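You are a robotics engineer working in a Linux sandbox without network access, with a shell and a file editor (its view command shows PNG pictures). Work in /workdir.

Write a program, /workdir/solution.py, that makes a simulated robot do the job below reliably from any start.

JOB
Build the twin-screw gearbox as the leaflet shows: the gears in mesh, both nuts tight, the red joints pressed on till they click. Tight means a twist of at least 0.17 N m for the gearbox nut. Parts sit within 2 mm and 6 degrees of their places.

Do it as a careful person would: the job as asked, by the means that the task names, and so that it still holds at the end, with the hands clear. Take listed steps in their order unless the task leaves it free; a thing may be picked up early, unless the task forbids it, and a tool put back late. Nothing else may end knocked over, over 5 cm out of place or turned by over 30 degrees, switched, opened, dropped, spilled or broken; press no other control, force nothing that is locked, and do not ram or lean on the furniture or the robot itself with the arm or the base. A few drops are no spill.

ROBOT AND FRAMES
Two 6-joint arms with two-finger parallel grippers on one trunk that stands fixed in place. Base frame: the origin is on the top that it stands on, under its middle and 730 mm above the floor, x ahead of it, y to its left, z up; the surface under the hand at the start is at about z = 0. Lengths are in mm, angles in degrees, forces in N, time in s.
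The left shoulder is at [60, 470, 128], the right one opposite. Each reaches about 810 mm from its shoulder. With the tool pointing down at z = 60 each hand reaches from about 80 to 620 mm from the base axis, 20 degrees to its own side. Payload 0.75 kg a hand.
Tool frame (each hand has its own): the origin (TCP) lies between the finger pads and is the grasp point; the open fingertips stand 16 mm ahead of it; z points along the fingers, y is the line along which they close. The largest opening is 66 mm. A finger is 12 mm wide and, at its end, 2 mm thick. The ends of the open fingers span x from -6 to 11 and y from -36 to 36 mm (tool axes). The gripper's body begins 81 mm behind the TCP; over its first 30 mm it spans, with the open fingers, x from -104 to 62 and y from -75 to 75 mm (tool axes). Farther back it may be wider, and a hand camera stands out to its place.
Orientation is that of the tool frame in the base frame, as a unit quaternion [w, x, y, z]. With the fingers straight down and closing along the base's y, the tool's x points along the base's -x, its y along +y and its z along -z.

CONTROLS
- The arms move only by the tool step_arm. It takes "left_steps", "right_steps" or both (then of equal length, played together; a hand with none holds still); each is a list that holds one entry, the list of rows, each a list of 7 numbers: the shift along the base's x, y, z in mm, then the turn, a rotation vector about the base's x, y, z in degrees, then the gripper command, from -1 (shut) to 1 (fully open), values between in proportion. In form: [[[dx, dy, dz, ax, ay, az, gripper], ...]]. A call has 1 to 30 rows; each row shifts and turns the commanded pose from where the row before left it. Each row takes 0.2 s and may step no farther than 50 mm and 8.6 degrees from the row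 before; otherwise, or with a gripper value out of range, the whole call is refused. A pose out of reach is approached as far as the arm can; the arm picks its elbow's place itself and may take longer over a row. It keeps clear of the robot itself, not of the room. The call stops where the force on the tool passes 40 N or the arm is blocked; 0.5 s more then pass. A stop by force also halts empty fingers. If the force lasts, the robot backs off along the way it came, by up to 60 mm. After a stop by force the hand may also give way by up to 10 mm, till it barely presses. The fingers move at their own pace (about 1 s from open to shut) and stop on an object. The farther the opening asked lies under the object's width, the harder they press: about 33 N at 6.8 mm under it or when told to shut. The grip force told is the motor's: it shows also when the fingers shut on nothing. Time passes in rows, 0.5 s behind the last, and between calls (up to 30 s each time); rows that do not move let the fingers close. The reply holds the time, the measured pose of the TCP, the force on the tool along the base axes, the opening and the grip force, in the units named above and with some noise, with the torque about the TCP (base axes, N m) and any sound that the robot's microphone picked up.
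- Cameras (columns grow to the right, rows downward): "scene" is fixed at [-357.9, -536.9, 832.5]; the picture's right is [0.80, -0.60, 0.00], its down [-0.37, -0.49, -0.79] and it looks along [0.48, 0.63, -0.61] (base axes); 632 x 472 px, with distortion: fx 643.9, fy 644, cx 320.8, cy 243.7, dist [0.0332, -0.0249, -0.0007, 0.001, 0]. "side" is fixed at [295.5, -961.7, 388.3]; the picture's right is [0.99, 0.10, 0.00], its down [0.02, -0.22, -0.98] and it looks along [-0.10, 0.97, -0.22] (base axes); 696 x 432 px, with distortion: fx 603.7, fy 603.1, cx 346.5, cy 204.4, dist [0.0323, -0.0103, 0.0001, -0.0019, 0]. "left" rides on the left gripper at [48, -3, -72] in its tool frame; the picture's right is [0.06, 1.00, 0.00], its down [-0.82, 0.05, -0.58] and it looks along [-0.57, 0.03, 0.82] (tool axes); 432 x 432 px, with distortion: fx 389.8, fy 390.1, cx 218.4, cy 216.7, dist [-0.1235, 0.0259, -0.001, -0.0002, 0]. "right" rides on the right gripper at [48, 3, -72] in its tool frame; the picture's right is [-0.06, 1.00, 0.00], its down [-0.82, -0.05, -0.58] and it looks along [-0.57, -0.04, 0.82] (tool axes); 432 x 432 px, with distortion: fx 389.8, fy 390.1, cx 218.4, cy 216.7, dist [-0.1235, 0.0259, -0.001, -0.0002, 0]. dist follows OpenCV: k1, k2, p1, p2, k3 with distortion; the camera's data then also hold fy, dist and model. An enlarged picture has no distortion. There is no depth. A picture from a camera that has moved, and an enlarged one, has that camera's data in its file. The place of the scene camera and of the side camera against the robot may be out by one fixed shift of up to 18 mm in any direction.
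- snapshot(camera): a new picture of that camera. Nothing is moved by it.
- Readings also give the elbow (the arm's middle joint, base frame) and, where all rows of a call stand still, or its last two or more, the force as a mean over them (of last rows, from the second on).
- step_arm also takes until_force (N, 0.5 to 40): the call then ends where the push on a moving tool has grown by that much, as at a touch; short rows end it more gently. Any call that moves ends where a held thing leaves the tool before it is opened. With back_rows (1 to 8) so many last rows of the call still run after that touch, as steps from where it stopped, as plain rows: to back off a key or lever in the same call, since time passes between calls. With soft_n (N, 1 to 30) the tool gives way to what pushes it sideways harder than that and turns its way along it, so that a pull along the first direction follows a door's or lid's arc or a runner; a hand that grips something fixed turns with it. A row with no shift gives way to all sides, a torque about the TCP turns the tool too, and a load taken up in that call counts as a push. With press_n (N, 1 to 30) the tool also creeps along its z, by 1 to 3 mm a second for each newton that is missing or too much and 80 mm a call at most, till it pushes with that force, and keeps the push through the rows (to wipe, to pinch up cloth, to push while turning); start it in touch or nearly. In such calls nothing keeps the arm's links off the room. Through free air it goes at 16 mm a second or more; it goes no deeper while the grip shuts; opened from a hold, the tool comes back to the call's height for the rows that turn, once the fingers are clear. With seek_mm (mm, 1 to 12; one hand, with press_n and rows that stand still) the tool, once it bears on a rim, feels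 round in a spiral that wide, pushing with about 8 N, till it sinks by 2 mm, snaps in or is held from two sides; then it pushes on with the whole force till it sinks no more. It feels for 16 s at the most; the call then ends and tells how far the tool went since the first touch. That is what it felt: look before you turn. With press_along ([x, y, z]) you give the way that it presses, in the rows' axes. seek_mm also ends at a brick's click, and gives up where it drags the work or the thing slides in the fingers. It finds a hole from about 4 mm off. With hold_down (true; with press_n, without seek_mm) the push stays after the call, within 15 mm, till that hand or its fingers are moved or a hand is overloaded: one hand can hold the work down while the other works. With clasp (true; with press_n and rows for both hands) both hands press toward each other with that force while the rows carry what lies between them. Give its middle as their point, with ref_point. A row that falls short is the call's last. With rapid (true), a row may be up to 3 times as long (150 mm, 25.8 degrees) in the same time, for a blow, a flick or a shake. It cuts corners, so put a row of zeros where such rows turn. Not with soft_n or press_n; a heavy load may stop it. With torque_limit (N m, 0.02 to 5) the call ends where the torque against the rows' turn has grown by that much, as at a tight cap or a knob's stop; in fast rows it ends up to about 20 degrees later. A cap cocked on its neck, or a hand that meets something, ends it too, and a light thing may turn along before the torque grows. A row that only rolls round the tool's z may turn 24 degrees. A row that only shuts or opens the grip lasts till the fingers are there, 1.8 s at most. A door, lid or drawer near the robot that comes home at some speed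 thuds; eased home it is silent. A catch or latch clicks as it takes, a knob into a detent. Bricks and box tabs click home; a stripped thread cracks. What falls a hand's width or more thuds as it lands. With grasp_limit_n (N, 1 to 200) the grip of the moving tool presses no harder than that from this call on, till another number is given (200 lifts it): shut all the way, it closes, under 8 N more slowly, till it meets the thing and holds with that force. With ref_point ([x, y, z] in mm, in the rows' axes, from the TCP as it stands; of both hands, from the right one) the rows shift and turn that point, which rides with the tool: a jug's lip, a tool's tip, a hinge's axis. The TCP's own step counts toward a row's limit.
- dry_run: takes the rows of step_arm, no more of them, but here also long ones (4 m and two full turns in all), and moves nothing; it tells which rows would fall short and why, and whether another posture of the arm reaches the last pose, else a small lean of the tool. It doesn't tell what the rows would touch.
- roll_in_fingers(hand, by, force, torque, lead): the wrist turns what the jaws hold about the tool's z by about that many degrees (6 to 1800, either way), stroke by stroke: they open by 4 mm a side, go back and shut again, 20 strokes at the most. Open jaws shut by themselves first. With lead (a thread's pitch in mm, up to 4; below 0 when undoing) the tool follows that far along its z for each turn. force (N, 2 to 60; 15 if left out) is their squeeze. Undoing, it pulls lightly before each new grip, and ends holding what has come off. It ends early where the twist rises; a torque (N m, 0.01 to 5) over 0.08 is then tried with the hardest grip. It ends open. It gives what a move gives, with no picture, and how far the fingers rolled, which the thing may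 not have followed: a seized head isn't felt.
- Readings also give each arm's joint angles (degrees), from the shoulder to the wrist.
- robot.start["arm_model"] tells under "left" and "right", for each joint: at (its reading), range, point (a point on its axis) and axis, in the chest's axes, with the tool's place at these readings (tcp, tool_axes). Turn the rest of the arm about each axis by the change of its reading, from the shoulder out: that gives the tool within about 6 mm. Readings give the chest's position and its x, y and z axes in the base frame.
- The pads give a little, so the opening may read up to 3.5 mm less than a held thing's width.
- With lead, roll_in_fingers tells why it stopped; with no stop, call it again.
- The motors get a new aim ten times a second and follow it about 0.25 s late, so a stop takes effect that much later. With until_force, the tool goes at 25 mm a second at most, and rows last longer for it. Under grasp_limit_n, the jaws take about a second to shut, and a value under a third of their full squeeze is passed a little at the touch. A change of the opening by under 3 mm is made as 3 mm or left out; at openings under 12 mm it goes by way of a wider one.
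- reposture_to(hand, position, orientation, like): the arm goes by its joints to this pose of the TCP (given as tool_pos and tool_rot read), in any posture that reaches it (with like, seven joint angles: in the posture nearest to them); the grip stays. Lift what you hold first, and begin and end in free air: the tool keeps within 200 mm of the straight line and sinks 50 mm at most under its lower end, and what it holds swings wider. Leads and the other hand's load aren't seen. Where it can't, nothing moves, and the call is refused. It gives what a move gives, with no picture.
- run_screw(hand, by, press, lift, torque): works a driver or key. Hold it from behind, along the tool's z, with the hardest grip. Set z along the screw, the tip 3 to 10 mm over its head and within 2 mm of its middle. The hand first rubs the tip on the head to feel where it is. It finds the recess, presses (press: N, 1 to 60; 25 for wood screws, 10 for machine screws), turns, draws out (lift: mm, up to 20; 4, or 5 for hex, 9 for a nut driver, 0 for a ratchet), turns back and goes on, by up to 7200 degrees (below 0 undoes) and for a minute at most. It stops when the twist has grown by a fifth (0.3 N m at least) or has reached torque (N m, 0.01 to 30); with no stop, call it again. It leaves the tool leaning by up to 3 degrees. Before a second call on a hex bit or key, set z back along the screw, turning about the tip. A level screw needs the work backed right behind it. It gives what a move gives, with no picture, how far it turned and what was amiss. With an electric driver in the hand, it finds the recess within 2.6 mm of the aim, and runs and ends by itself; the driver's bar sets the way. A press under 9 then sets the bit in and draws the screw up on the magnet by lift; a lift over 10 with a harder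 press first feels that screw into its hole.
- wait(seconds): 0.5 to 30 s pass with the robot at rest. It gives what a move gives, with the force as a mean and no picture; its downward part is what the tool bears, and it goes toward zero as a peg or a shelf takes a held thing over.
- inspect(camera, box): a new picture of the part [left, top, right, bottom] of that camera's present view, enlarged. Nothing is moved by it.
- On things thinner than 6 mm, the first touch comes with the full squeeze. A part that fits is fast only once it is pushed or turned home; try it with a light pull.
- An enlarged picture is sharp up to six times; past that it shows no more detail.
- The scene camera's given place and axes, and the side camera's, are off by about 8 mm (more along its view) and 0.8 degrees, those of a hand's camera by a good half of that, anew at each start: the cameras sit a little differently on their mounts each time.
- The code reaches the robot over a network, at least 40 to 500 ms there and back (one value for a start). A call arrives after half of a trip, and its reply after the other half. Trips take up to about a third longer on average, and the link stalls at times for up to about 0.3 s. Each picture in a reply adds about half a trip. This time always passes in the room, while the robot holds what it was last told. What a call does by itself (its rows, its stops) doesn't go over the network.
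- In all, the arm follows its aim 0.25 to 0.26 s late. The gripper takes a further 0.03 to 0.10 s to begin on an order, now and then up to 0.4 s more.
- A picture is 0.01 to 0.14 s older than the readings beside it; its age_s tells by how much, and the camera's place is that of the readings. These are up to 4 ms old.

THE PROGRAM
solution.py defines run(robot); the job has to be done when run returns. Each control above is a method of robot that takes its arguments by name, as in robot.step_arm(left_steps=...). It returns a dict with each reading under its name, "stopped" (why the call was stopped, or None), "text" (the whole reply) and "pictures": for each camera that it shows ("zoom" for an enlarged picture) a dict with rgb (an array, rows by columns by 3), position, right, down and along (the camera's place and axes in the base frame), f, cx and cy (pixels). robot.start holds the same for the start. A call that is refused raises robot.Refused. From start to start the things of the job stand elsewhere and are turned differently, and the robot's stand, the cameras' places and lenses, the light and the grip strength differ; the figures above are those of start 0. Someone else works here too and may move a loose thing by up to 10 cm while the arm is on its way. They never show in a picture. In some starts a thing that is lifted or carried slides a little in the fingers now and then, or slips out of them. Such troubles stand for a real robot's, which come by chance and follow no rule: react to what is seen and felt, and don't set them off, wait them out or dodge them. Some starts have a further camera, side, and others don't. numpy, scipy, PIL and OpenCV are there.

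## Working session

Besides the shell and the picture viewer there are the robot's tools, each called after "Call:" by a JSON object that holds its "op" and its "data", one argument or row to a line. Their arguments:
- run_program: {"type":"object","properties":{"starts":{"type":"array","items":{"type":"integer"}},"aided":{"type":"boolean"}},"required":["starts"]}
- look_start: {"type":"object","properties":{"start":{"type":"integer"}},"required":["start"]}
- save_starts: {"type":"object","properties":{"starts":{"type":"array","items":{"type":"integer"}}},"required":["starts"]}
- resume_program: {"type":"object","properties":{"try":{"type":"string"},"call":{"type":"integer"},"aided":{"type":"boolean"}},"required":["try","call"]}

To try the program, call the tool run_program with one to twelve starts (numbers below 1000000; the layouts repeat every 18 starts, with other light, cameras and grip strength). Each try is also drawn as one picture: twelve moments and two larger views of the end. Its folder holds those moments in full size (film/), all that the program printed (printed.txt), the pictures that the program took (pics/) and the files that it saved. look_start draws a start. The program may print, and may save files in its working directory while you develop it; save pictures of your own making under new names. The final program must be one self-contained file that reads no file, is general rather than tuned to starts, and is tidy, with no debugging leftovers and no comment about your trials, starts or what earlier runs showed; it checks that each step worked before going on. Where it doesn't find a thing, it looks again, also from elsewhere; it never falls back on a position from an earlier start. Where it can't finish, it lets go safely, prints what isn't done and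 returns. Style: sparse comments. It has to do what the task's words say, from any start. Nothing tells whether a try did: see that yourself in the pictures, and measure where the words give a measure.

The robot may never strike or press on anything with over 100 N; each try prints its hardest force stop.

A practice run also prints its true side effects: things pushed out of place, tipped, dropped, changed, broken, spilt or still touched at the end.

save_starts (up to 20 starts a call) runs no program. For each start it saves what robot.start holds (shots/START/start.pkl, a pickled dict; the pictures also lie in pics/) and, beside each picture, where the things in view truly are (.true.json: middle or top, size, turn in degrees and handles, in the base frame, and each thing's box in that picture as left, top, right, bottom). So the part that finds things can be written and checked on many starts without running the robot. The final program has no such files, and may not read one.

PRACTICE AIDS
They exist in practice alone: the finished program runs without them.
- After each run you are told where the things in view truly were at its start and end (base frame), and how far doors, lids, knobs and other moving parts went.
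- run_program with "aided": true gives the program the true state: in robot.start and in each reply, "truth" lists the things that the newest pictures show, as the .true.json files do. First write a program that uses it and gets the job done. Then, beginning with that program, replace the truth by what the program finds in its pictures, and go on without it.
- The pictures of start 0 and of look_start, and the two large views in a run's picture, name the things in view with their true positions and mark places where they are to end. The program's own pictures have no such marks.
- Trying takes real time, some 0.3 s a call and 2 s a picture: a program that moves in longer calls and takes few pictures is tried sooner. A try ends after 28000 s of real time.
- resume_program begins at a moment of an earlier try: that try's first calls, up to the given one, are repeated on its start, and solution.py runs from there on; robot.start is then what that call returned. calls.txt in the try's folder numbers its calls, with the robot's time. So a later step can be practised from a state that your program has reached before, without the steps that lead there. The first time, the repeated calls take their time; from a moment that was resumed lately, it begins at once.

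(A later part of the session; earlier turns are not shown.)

View /tmp/m.png

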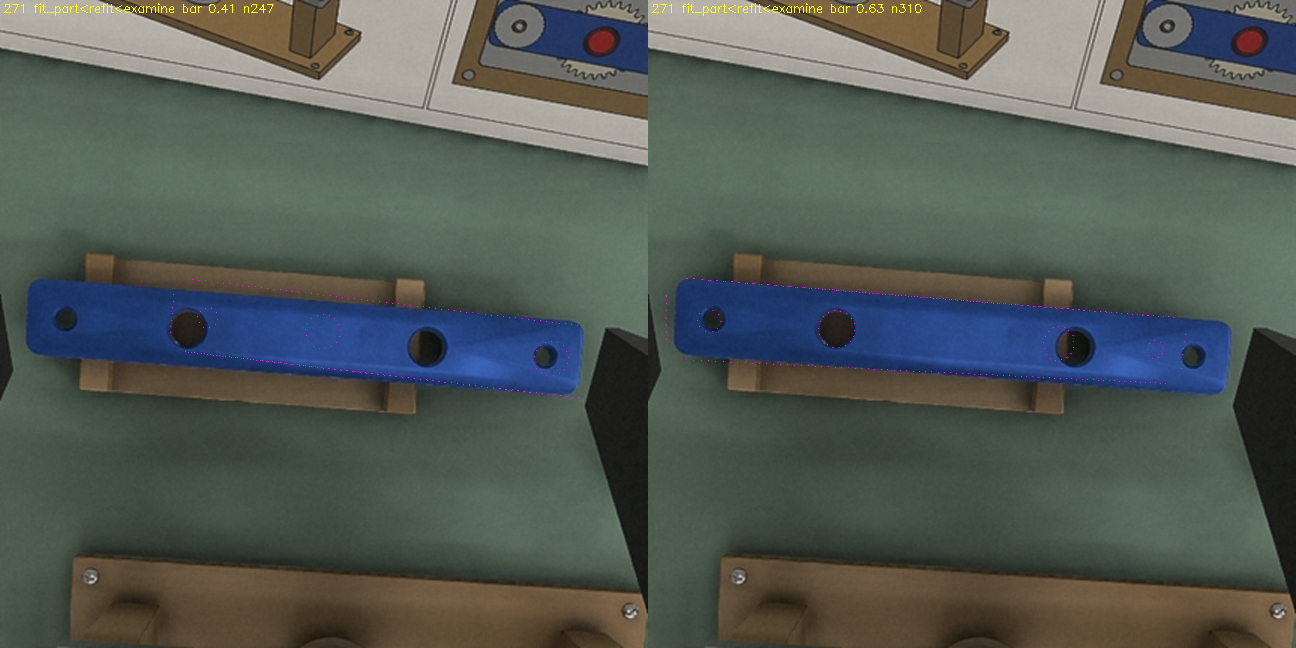

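```bash
cd /workdir && wc -l src/*.py && cat src/a_geometry.py src/b_vision.py src/c_shapes.py
```

```text
  112 src/a_geometry.py
  239 src/b_vision.py
  104 src/c_shapes.py
  301 src/d_arm.py
  212 src/e_table.py
  132 src/f_plan.py
  215 src/g_look.py
  224 src/h_handle.py
  457 src/i_build.py
 1996 total
"""Builds the twin-screw gearbox in the order of its leaflet.

Poses are 4 x 4 matrices; twists are [x, y, z in mm, rotation vector in degrees].
"""
import itertools
from collections import namedtuple
from contextlib import suppress

import cv2
import numpy as np
from scipy.spatial import ConvexHull, cKDTree
from scipy.spatial.transform import Rotation

RAD = np.pi / 180
X, Y, Z = np.eye(3)


class Failed(Exception):
    """A step did not work."""


# ---------------------------------------------------------------- geometry

def norm(v):
    return float(np.linalg.norm(v))


def unit(v):
    return np.asarray(v, float) / max(norm(v), 1e-12)


def wrap(angle, period=360):
    return (angle + period / 2) % period - period / 2


def angle_between(a, b):
    return np.arccos(np.clip(unit(a) @ unit(b), -1, 1)) / RAD


def pose(rotation=np.eye(3), position=(0, 0, 0)):
    T = np.eye(4)
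    T[:3, :3], T[:3, 3] = rotation, position
    return T


def shift(*position):
    return pose(position=np.ravel(position))


def turn(axis, angle=1.0, about=(0, 0, 0)):
    R = cv2.Rodrigues(np.asarray(axis, float) * angle * RAD)[0]
    return pose(R, about - R @ about)


def inv(T):
    return pose(T[:3, :3].T, -T[:3, :3].T @ T[:3, 3])


def apply(T, points):
    return np.asarray(points, float) @ T[:3, :3].T + T[:3, 3]


def motion(twist, about):
    return shift(twist[:3]) @ turn(twist[3:], about=about)


def moved(T, twist):
    return motion(twist, T[:3, 3]) @ T


def difference(A, B):
    """The twist that takes B to A."""
    return np.r_[A[:3, 3] - B[:3, 3], Rotation.from_matrix(A[:3, :3] @ B[:3, :3].T).as_rotvec() / RAD]


def transfer(offset):
    """Turns twists about one point into twists about a point at this offset from it."""
    M = np.eye(6)
    M[:3, 3:] = np.cross(np.eye(3), offset).T * RAD
    return M


def nearest_rotation(M):
    left, _, right = np.linalg.svd(M)
    return left @ right


def aligned(T, axis):
    """T with its z turned the shortest way onto axis."""
    normal = np.cross(T[:3, 2], axis)
    normal = unit(normal) if norm(normal) > 1e-9 else T[:3, 0]
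    return turn(normal, angle_between(T[:3, 2], axis), T[:3, 3]) @ T


def heading(v):
    return np.arctan2(v[1], v[0]) / RAD


def to_segment(points, a, b):
    share = ((points - a) @ (b - a) / ((b - a) @ (b - a) + 1e-12)).clip(0, 1)
    return np.linalg.norm(points - a - np.outer(share, b - a), axis=1)


def spread(mm, degrees, frame=np.eye(4)):
    """Standard deviations along and about the axes of a frame, as columns of twists."""
    sd = np.r_[np.broadcast_to(mm, 3), np.broadcast_to(degrees, 3)]
    return (np.kron(np.eye(2), frame[:3, :3]) * sd)[:, sd > 0]


DOWN = turn(Y, 180)


# ---------------------------------------------------------------- fitting shapes to pictures

def hull(corners):
    return np.unique(ConvexHull(corners).equations.round(6), axis=0)


def box_corners(low, high):
    return np.array(list(itertools.product(*zip(low, high))), float)


class Shape:
    """Visible edges (lines, rings, rod outlines) and the solids (rods, drums, blocks) that hide them.

    A ring is (x, y, z, radius, depth under the face); rods and drums are (x, y, z0, z1, radius).
    """

    def __init__(self, lines=(), rings=(), rods=(), drums=(), blocks=()):
        self.lines = np.array(lines, float).reshape(-1, 2, 3)
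        self.rings, self.rods = list(rings), list(rods)
        self.drums = list(rods) + list(drums)
        self.blocks = [hull(corners) for corners in blocks]

    def edges(self, eye, scale):
        """Points on the edges, their tangents and their depths under a face; scale is px per mm at 1 mm."""
        lines = list(self.lines)
        for x, y, z0, z1, r in self.rods:
            facing = np.arctan2(eye[1] - y, eye[0] - x)
            half = np.arccos(min(1, r / max(np.hypot(eye[0] - x, eye[1] - y), 1e-6)))
            for a in (facing - half, facing + half):
                lines.append(np.array([[x + r * np.cos(a), y + r * np.sin(a), z] for z in (z0, z1)]))
        a, b = np.array(lines).reshape(-1, 2, 3).transpose(1, 0, 2)
        ray = (a + b) / 2 - eye
        counts = (np.linalg.norm(np.cross(b - a, ray), axis=1) * scale / (ray * ray).sum(1)).clip(1, 250).astype(int)
        line = np.repeat(np.arange(len(a)), counts)
        share = (np.arange(len(line)) - (np.cumsum(counts) - counts)[line] + 0.5) / counts[line]
        span = (b - a)[line]
        out = [np.c_[a[line] + share[:, None] * span, span / np.linalg.norm(span, axis=1, keepdims=True), 0 * share]]
        for x, y, z, r, depth in self.rings:
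            n = int(np.clip(2 * np.pi * r * scale / norm(eye - (x, y, z)), 8, 200))
            a = np.arange(n) * 2 * np.pi / n
            out.append(np.c_[x + r * np.cos(a), y + r * np.sin(a), z + 0 * a, -np.sin(a), np.cos(a), 0 * a, depth + 0 * a])
        out = np.vstack(out)
        return out[:, :3], out[:, 3:6], out[:, 6]

    def hides(self, points, eye, margin):
        """Which points lie behind the solids, these grown by margin."""
        d = eye - points + 1e-7
        hidden = np.zeros(len(points), bool)
        for x, y, z0, z1, r in self.drums:
            p = points[:, :2] - (x, y)
            a, b = (d[:, :2] ** 2).sum(1), (p * d[:, :2]).sum(1)
            disc = b * b - a * ((p * p).sum(1) - (r + margin) ** 2)
            root = np.sqrt(np.maximum(disc, 0))
            ends = (np.array([[z0 - margin], [z1 + margin]]) - points[:, 2]) / d[:, 2]
            enter, leave = np.maximum((-b - root) / a, ends.min(0)), np.minimum((-b + root) / a, ends.max(0))
            hidden |= (enter < leave) & (leave > 0) & (enter < 1)
        for planes in self.blocks:
            rate = d @ planes[:, :3].T + 1e-12
            t = (margin - planes[:, 3] - points @ planes[:, :3].T) / rate
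            hidden |= np.where(rate < 0, t, 0).max(1).clip(0) < np.where(rate > 0, t, 1).min(1).clip(None, 1)
        return hidden

    def distance(self, points):
        """How far the points lie outside the solids."""
        out = [(points @ planes[:, :3].T + planes[:, 3]).max(1) for planes in self.blocks]
        for x, y, z0, z1, r in self.drums:
            gaps = np.c_[np.hypot(*(points[:, :2] - (x, y)).T) - r, abs(points[:, 2] - (z0 + z1) / 2) - (z1 - z0) / 2]
            out.append(np.hypot(*gaps.clip(0).T) + gaps.max(1).clip(None, 0))
        return np.min(out, 0)


Body = namedtuple('Body', 'shape pose')
Fit = namedtuple('Fit', 'motion score count information')


class View:
    """An undistorted picture with its camera's pose and its oriented edge points."""

    def __init__(self, picture, camera, fingers=()):
        self.rgb, self.camera, self.fingers = picture['rgb'], camera, list(fingers)
        self.f, self.centre = picture['f'], np.array([picture['cx'], picture['cy']])
        self.size = np.array(self.rgb.shape[1::-1])
        self.find_edges()

    def find_edges(self):
        image = cv2.GaussianBlur(self.rgb.astype(np.float32), (0, 0), 0.9)
        image += 0.6 * (cv2.GaussianBlur(image, (0, 0), 0.7) - cv2.GaussianBlur(image.mean(2), (0, 0), 0.7)[..., None])
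        gx, gy = cv2.Scharr(image, -1, 1, 0) / 32, cv2.Scharr(image, -1, 0, 1) / 32
        a, b = (gx * gx - gy * gy).sum(2), 2 * (gx * gy).sum(2)
        strength, angle = np.sqrt(np.hypot(a, b)), np.arctan2(b, a) / 2
        floor = max(1.6, 2.8 * np.percentile(strength, 35))
        grid = np.mgrid[:self.size[1], :self.size[0]][::-1].astype(np.float32)
        step = np.array([np.cos(angle), np.sin(angle)])
        before, after = (cv2.remap(strength, *(grid + s * step), cv2.INTER_LINEAR) for s in (-1, 1))
        peak = (strength > floor) & (strength >= before) & (strength > after)
        peak[:2], peak[-2:], peak[:, :2], peak[:, -2:] = False, False, False, False
        offset = 0.5 * (before - after)[peak] / (before - 2 * strength + after)[peak]
        self.points = (grid[:, peak] + offset * step[:, peak]).T
        self.normals = step[:, peak].T
        self.weights = strength[peak] ** 2 / (strength[peak] ** 2 + (1.5 * floor) ** 2)
        self.trees, self.maps = {}, {}

    def project(self, points):
        q = (points - self.camera[:3, 3]) @ self.camera[:3, :3]
        return q[..., :2] / np.maximum(q[..., 2:], 1) * self.f + self.centre

    def rays(self, pixels):
        q = (np.asarray(pixels) - self.centre) / self.f
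        return np.concatenate([q, np.ones_like(q[..., :1])], -1) @ self.camera[:3, :3].T

    def on_plane(self, pixels, height):
        d, eye = self.rays(pixels), self.camera[:3, 3]
        return eye + d * (height - eye[2]) / np.minimum(d[..., 2:], -1e-3)

    def inside(self, pixels, border=3):
        return ((pixels > border) & (pixels < self.size - 1 - border)).all(-1)

    def hidden(self, points, bodies, margin=-0.15):
        out = np.zeros(len(points), bool)
        for shape, T in bodies:
            out |= shape.hides(apply(inv(T), points), apply(inv(T), self.camera[:3, 3]), margin)
        return out

    def outline(self, bodies, others=(), border=3):
        """The bodies' edge points that this picture should show, with their tangents."""
        out = []
        for shape, T in bodies:
            points, tangents, depth = shape.edges(apply(inv(T), self.camera[:3, 3]), self.f / 4)
            out.append(np.c_[apply(T, points), tangents @ T[:3, :3].T, apply(T, points + np.outer(depth, Z))])
        out = np.vstack(out)
        out = out[self.inside(self.project(out[:, :3]), border)]
        out = out[~self.hidden(out[:, 6:], [*bodies, *others]) & ~self.hidden(out[:, :3], self.fingers, 0.4)]
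        out = out[np.linspace(0, len(out) - 1, min(len(out), 700)).astype(int)]
        return out[:, :3], out[:, 3:6]

    def linearise(self, points, tangents, about):
        """Pixels, edge normals, and the pixels' rates for a twist about a point."""
        R = self.camera[:3, :3]
        q = (points - self.camera[:3, 3]) @ R
        depth = np.maximum(q[:, 2:], 1)
        rate = (R.T[:2] - (q[:, :2] / depth)[..., None] * R[:, 2]) * (self.f / depth)[..., None]
        along = np.einsum('nij,nj->ni', rate, tangents)
        normals = along[:, ::-1] * (-1, 1) / (np.linalg.norm(along, axis=1, keepdims=True) + 1e-9)
        rate = np.concatenate([rate, np.cross((points - about)[:, None], rate) * RAD], 2)
        return q[:, :2] / depth * self.f + self.centre, normals, rate

    def match(self, pixels, normals, sigma):
        """For each model point: how far off the like-turned edges near it lie, and how well they support it."""
        def key(p, n):
            return np.c_[p, (2 + 2 * sigma) * np.c_[n[:, 0] ** 2 - n[:, 1] ** 2, 2 * n[:, 0] * n[:, 1]]]
        if len(self.points) < 10:
            return np.zeros(len(pixels)), np.zeros(len(pixels))
        if sigma not in self.trees:
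            self.trees[sigma] = cKDTree(key(self.points, self.normals))
        distance, near = self.trees[sigma].query(key(pixels, normals), 4, distance_upper_bound=3 * sigma + 2)
        near = near % len(self.points)
        offset = ((self.points[near] - pixels[:, None]) * normals[:, None]).sum(2)
        weight = self.weights[near] * np.exp(-0.5 * ((offset / sigma) ** 2 + (distance / (1.5 * sigma + 1.5)) ** 2))
        return (weight * offset).sum(1) / (weight.sum(1) + 1e-9), weight.max(1)

    def edge_maps(self, cell):
        """One blurred map of the edges for each of eight directions."""
        if cell not in self.maps:
            maps = np.zeros((8, *(self.size[::-1] / cell + 2).astype(int)), np.float32)
            u, v = np.rint(self.points / cell).astype(int).T
            turned = np.floor(np.arctan2(self.normals[:, 1], self.normals[:, 0]) / np.pi * 8).astype(int)
            for side in (0, 1):
                np.maximum.at(maps, ((turned + side) % 8, v, u), self.weights)
            maps = np.array([cv2.GaussianBlur(cv2.dilate(m, np.ones((2, 2))), (0, 0), 1.2) for m in maps])
            self.maps[cell] = maps - maps.mean(0)
        return self.maps[cell]

    def best_shifts(self, pixels, normals, covariance, blur, count):
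        """The shifts in the picture at which most model points come to lie on like-turned edges."""
        cell = blur / 1.5
        reach = np.minimum(3.2 * np.sqrt(np.diag(covariance)) / cell + 1, 90).astype(int)
        maps = np.pad(self.edge_maps(cell), ((0, 0), (2 * reach[1],) * 2, (2 * reach[0],) * 2))
        score = np.zeros(2 * reach[::-1] + 1, np.float32)
        turned = np.rint(np.arctan2(normals[:, 1], normals[:, 0]) / np.pi * 8).astype(int) % 8
        for (u, v), k in zip(np.rint(pixels / cell + 0.5).astype(int) + reach, turned):
            patch = maps[k, max(v, 0):v + score.shape[0], max(u, 0):u + score.shape[1]]
            if patch.shape == score.shape:
                score += patch
        shifts = (np.mgrid[:score.shape[0], :score.shape[1]][::-1].transpose(1, 2, 0) - reach) * cell
        score *= np.exp(-0.02 * (shifts @ np.linalg.inv(covariance) * shifts).sum(2))
        peaks = score >= cv2.dilate(score, np.ones((5, 5)))
        return shifts[peaks][np.argsort(-score[peaks])[:count]]


def fit(views, bodies, modes, others=(), about=None, tries=8):
    """The rigid motion, within the spread `modes`, that lays the bodies' edges on those in the pictures."""
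    about = bodies[0].pose[:3, 3] if about is None else about
    random, k = np.random.default_rng(0), modes.shape[1]

    def carry(M, points, tangents):
        return apply(M, points), tangents @ M[:3, :3].T

    def outlines(a, border=3):
        M = motion(modes @ a, about)
        return [carry(inv(M), *v.outline([Body(s, M @ T) for s, T in bodies], others, border)) for v in views]

    def descend(a, samples, sigmas):
        for sigma in sigmas:
            M, centre = motion(modes @ a, about), about + (modes @ a)[:3]
            H, g, support = np.zeros((6, 6)), np.zeros(6), []
            for view, sample in zip(views, samples):
                pixels, normals, rate = view.linearise(*carry(M, *sample), centre)
                offset, weight = view.match(pixels, normals, sigma)
                J = np.einsum('ni,nij->nj', normals, rate)
                H += (J.T * weight) @ J / (4 * sigma ** 2)
                g += (J.T * weight) @ offset / (4 * sigma ** 2)
                support.append(weight)
            step = np.linalg.solve(modes.T @ H @ modes + np.eye(k), modes.T @ g - a)
            a = a + step * (1.4 if sigma > 1 else 1)
        return a, np.concatenate(support), H

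    samples = outlines(np.zeros(k), -60)
    lead, sample = max(zip(views, samples), key=lambda pair: len(pair[1][0]))
    if len(sample[0]) < 8:
        return Fit(np.eye(4), 0.0, 0, np.zeros((6, 6)))
    rate = lead.linearise(*sample, about)[2]
    mean = rate.mean(0) @ modes
    covariance = mean @ mean.T + np.eye(2)
    gain = mean.T @ np.linalg.inv(covariance)
    free = np.eye(k) - gain @ mean
    _, warps, ways = np.linalg.svd(((rate @ modes - mean) @ free).reshape(-1, k) / np.sqrt(len(rate)), full_matrices=False)
    blur = float(np.clip(np.round(norm(warps) * 0.4), 2, 5))
    starts = [np.zeros(k)]
    for n, share in enumerate([0, *np.linspace(-2.8, 2.8, tries if warps[0] > 1 else 0)]):
        a = free @ ways.T @ np.r_[share, random.normal(size=k - 1) * 0.7 * (n > 0)]
        shifted, normals, _ = lead.linearise(*carry(motion(modes @ a, about), *sample), about)
        starts += [a + gain @ offset for offset in lead.best_shifts(shifted, normals, covariance, blur, 1 if n else 3)]
    schedule = [blur] * 3 + [s for s in (4.0, 3.0, 3.0, 2.0, 2.0) if s < blur] + [1.4, 1.4, 1.0, 1.0]
    a = max((descend(a, samples, schedule) for a in starts), key=lambda f: f[1].sum() - f[0] @ f[0])[0]
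    for sigmas in ([1.4, 1.0, 1.0], [0.7] * 3):
        a, support, H = descend(a, outlines(a), sigmas)
    return Fit(motion(modes @ a, about), float(support.mean()) if len(support) else 0.0, len(support), H)


# ---------------------------------------------------------------- the shapes of things

TIP, PAD, HALF_TIP = 16.0, 4.0, 5.05    # the fingertips' z, their middle's x and half their width in the tool frame
PLATE, HOLES, PINS, STUDS = 74.0, 42.0, 10.5, 84.0


def finger_section(side, back):
    return [(x, side * y, TIP - back) for x in (PAD + HALF_TIP + 0.204 * back, PAD - HALF_TIP - 0.32 * back)
            for y in (0.078 * back, 1.5 + 0.42 * back)]


def finger_shape(side):
    tip, root = finger_section(side, 0), finger_section(side, 70)
    return Shape(lines=[(tip[0], tip[2]), (tip[0], tip[1]), *zip(tip[:3], root)], blocks=[tip + root])


def rectangle(x, y, z, corner):
    return [((s * x, corner - y, z), (s * x, y - corner, z)) for s in (-1, 1)] + \
           [((corner - x, s * y, z), (x - corner, s * y, z)) for s in (-1, 1)]


def base_shape():
    rings, rods = [], []
    blocks = [box_corners((-26, -98, PLATE - 6), (26, 98, PLATE)), box_corners((-40, -108, 0), (40, 108, 8))]
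    for s in (-1, 1):
        rings += [(0, s * HOLES, PLATE, 6.5, 0), (0, s * PINS, 81.4, 5.5, 0), (0, s * PINS, 99, 2.2, 0),
                  (0, s * STUDS, 122.2, 1.9, 0), (0, s * STUDS, PLATE, 2.8, 0)]
        rods += [(0, s * PINS, PLATE, 81.4, 5.5), (0, s * PINS, 81.4, 98.3, 2.85), (0, s * STUDS, PLATE, 121.4, 2.8)]
        blocks.append(box_corners((-22, s * 78, 8), (22, s * 95, PLATE - 6)))
    return Shape(rectangle(26, 98, PLATE, 4) + rectangle(40, 108, 8, 4), rings, rods, [(0, 0, 20, PLATE - 6, 16)], blocks)


def teeth(count, z, flank):
    """The outline of a gear's face; a flank is a list of (radius, half thickness) from root to tip."""
    tooth = [(r, -t, z) for r, t in flank] + [(r, t, z) for r, t in flank[::-1]]
    lines = [line for line in itertools.pairwise(tooth) if norm(np.subtract(*line)) > 0.1]
    return [apply(turn(Z, 360 * k / count), line) for k in range(count) for line in lines]


def turned(rods, rings, drums=(), lines=()):
    """A round part from its rods and drums (z0, z1, radius) and its rings (z, radius, depth under the face)."""
    return Shape(lines, *([(0, 0, *item) for item in items] for items in (rings, rods, drums)))


def bar_shape():
    holes = [(s * x, 0, 8, r, 0) for s in (-1, 1) for x, r in ((HOLES, 6.25), (STUDS, 3.6))]
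    return Shape(rectangle(97, 13, 7.8, 5) + rectangle(97, 13, 0.2, 5), holes, blocks=[box_corners((-97, -13, 0.2), (97, 13, 7.8))])


def lying(height, lean=90):
    return shift(0, 0, height) @ turn(Y, lean)


class Kind:
    """A kind of part. Its frame lies in its lower end as built in, with z up.

    tint and area tell it from others; rests are the ways it can lie on the table, the likeliest first;
    the fingers hold it at z = grip, where it is `width` wide; its looks repeat after `period` degrees.
    """

    def __init__(self, name, shape, size, tint, area, rests, grip, width, period=0, two_way=False):
        self.name, self.shape, self.tint, self.area = name, shape, np.array(tint), area
        self.grip, self.width, self.period, self.two_way = grip, width, period, two_way
        self.radius, self.height = size
        self.toothless = Shape((), shape.rings, shape.rods, shape.drums) if 0 < period < 90 else shape
        self.middle, self.extent = np.array([0, 0, self.height / 2]), max(self.radius, self.height / 2)
        self.rests = [shift(*-apply(rest, self.middle)[:2], 0) @ rest for rest in rests]
        rims = [(r * np.cos(a), r * np.sin(a), z) for _, _, z0, z1, r in shape.drums for z in (z0, z1) for a in np.arange(8) * 45 * RAD]
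        self.corners = np.array(rims or [(x, y, z) for x in np.linspace(-97, 97, 9) for y in (-13, 13) for z in (0, 8)])


FINGERS = {side: finger_shape(side) for side in (-1, 1)}
BASE = base_shape()
UPRIGHT = np.eye(4)
BUSH = Kind(
    'bush', turned([(0.6, 7.3, 5.97), (7.3, 14.7, 8.5)], [(0.6, 5.97, 0), (7.3, 8.5, 0), (14.7, 8.5, 0), (15, 4, 0), (14.2, 3.2, 0.8),
                                                         (0, 4, 0), (0.8, 3.2, -0.8)]),
    (8.5, 15), (0.46, -0.34, -0.3), 350, [UPRIGHT, lying(15, 180), lying(8.5)], 12, 17)
LARGE_GEAR = Kind(
    'large gear', turned([(1, 14, 3), (24, 31.4, 7), (32, 63, 3)], [(1, 3, 0), (24, 7, 0), (31.4, 7, 0), (32, 6.4, 0), (63, 3, 0), (64, 2, 0)],
                         [(14, 24, 20.8)], teeth(28, 24, [(19.05, 1.35), (20.85, 0.91), (22.3, 0.3)]) + teeth(28, 14, [(21, 0.9), (22.3, 0.3)])),
    (22.3, 64), (0.19, 0.07, 0.25), 1700, [UPRIGHT, lying(1.6, 36), lying(44, 121)], 46, 6, 360 / 28)
SMALL_GEAR = Kind(
    'small gear', turned([], [(11, 3.96, 0), (10.2, 3.16, 0.8), (11, 8.65, 0), (0, 3.96, 0)], [(0, 11, 10.5)],
                         teeth(14, 11, [(8.65, 1), (10.5, 0.86), (11.88, 0.28)]) + teeth(14, 0, [(10.7, 0.86), (11.88, 0.28)])),
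    (11.9, 11), (0.23, -0.21, -0.1), 490, [UPRIGHT, lying(11.7)], 6.5, 23.3, 360 / 14, True)
SLEEVE = Kind(
    'sleeve', turned([(0.2, 27.7, 7.47)], [(0, 7.47, 0), (27.7, 7.47, 0), (28.1, 4.15, 0), (27.2, 3.33, 0.9), (0, 4.15, 0)]),
    (7.5, 28), (0.09, 0.10, -1.24), 340, [UPRIGHT, lying(7.5)], 18, 15, 0, True)
BAR = Kind('bar', bar_shape(), (97, 8), (-0.25, 0.66, -0.4), 5000, [shift(0, 0, 13), UPRIGHT], 4, 26, 180, True)
NUT = Kind(
    'nut', turned([(0, 4, 7)], [(0, 7, 0), (13, 3.3, 0), (0, 3.3, 0)], [(4, 13, 12.1)],
                  [line for z in (4, 13) for line in teeth(30, z, [(12.03, 1.26), (12.6, 0)])]),
    (12.5, 13), (0.15, 0.15, 0.2), 560, [UPRIGHT, lying(13, 180), lying(12.4)], 8, 25, 12)
JOINT = Kind(
    'joint', turned([(0.3, 14.5, 7.5), (16, 19, 4.3), (20.5, 29, 7.5)],
                    [(0, 4, 0), (0.8, 3.16, -0.8), (0.3, 7.5, 0), (12, 7.5, 0), (16, 6, 0), (19, 6, 0), (29, 7.5, 0), (30, 6.5, 0)],
                    [(14.5, 16, 6), (19, 20.5, 6), (29, 30, 6.5)]),
    (7.5, 30), (0.96, 0.02, -0.75), 650, [lying(7.5), UPRIGHT, lying(30, 180)], 24.5, 15)
KINDS, GEARS = [BUSH, LARGE_GEAR, SMALL_GEAR, SLEEVE, BAR, NUT, JOINT], [LARGE_GEAR, SMALL_GEAR]
OTHER_TINTS = np.array([(0.33, -0.17, 0.05), (0.37, -0.05, -1.05)])    # wood, brown plugs
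TINT_SCALE = np.array([1, 1, 0.2], np.float32)
```

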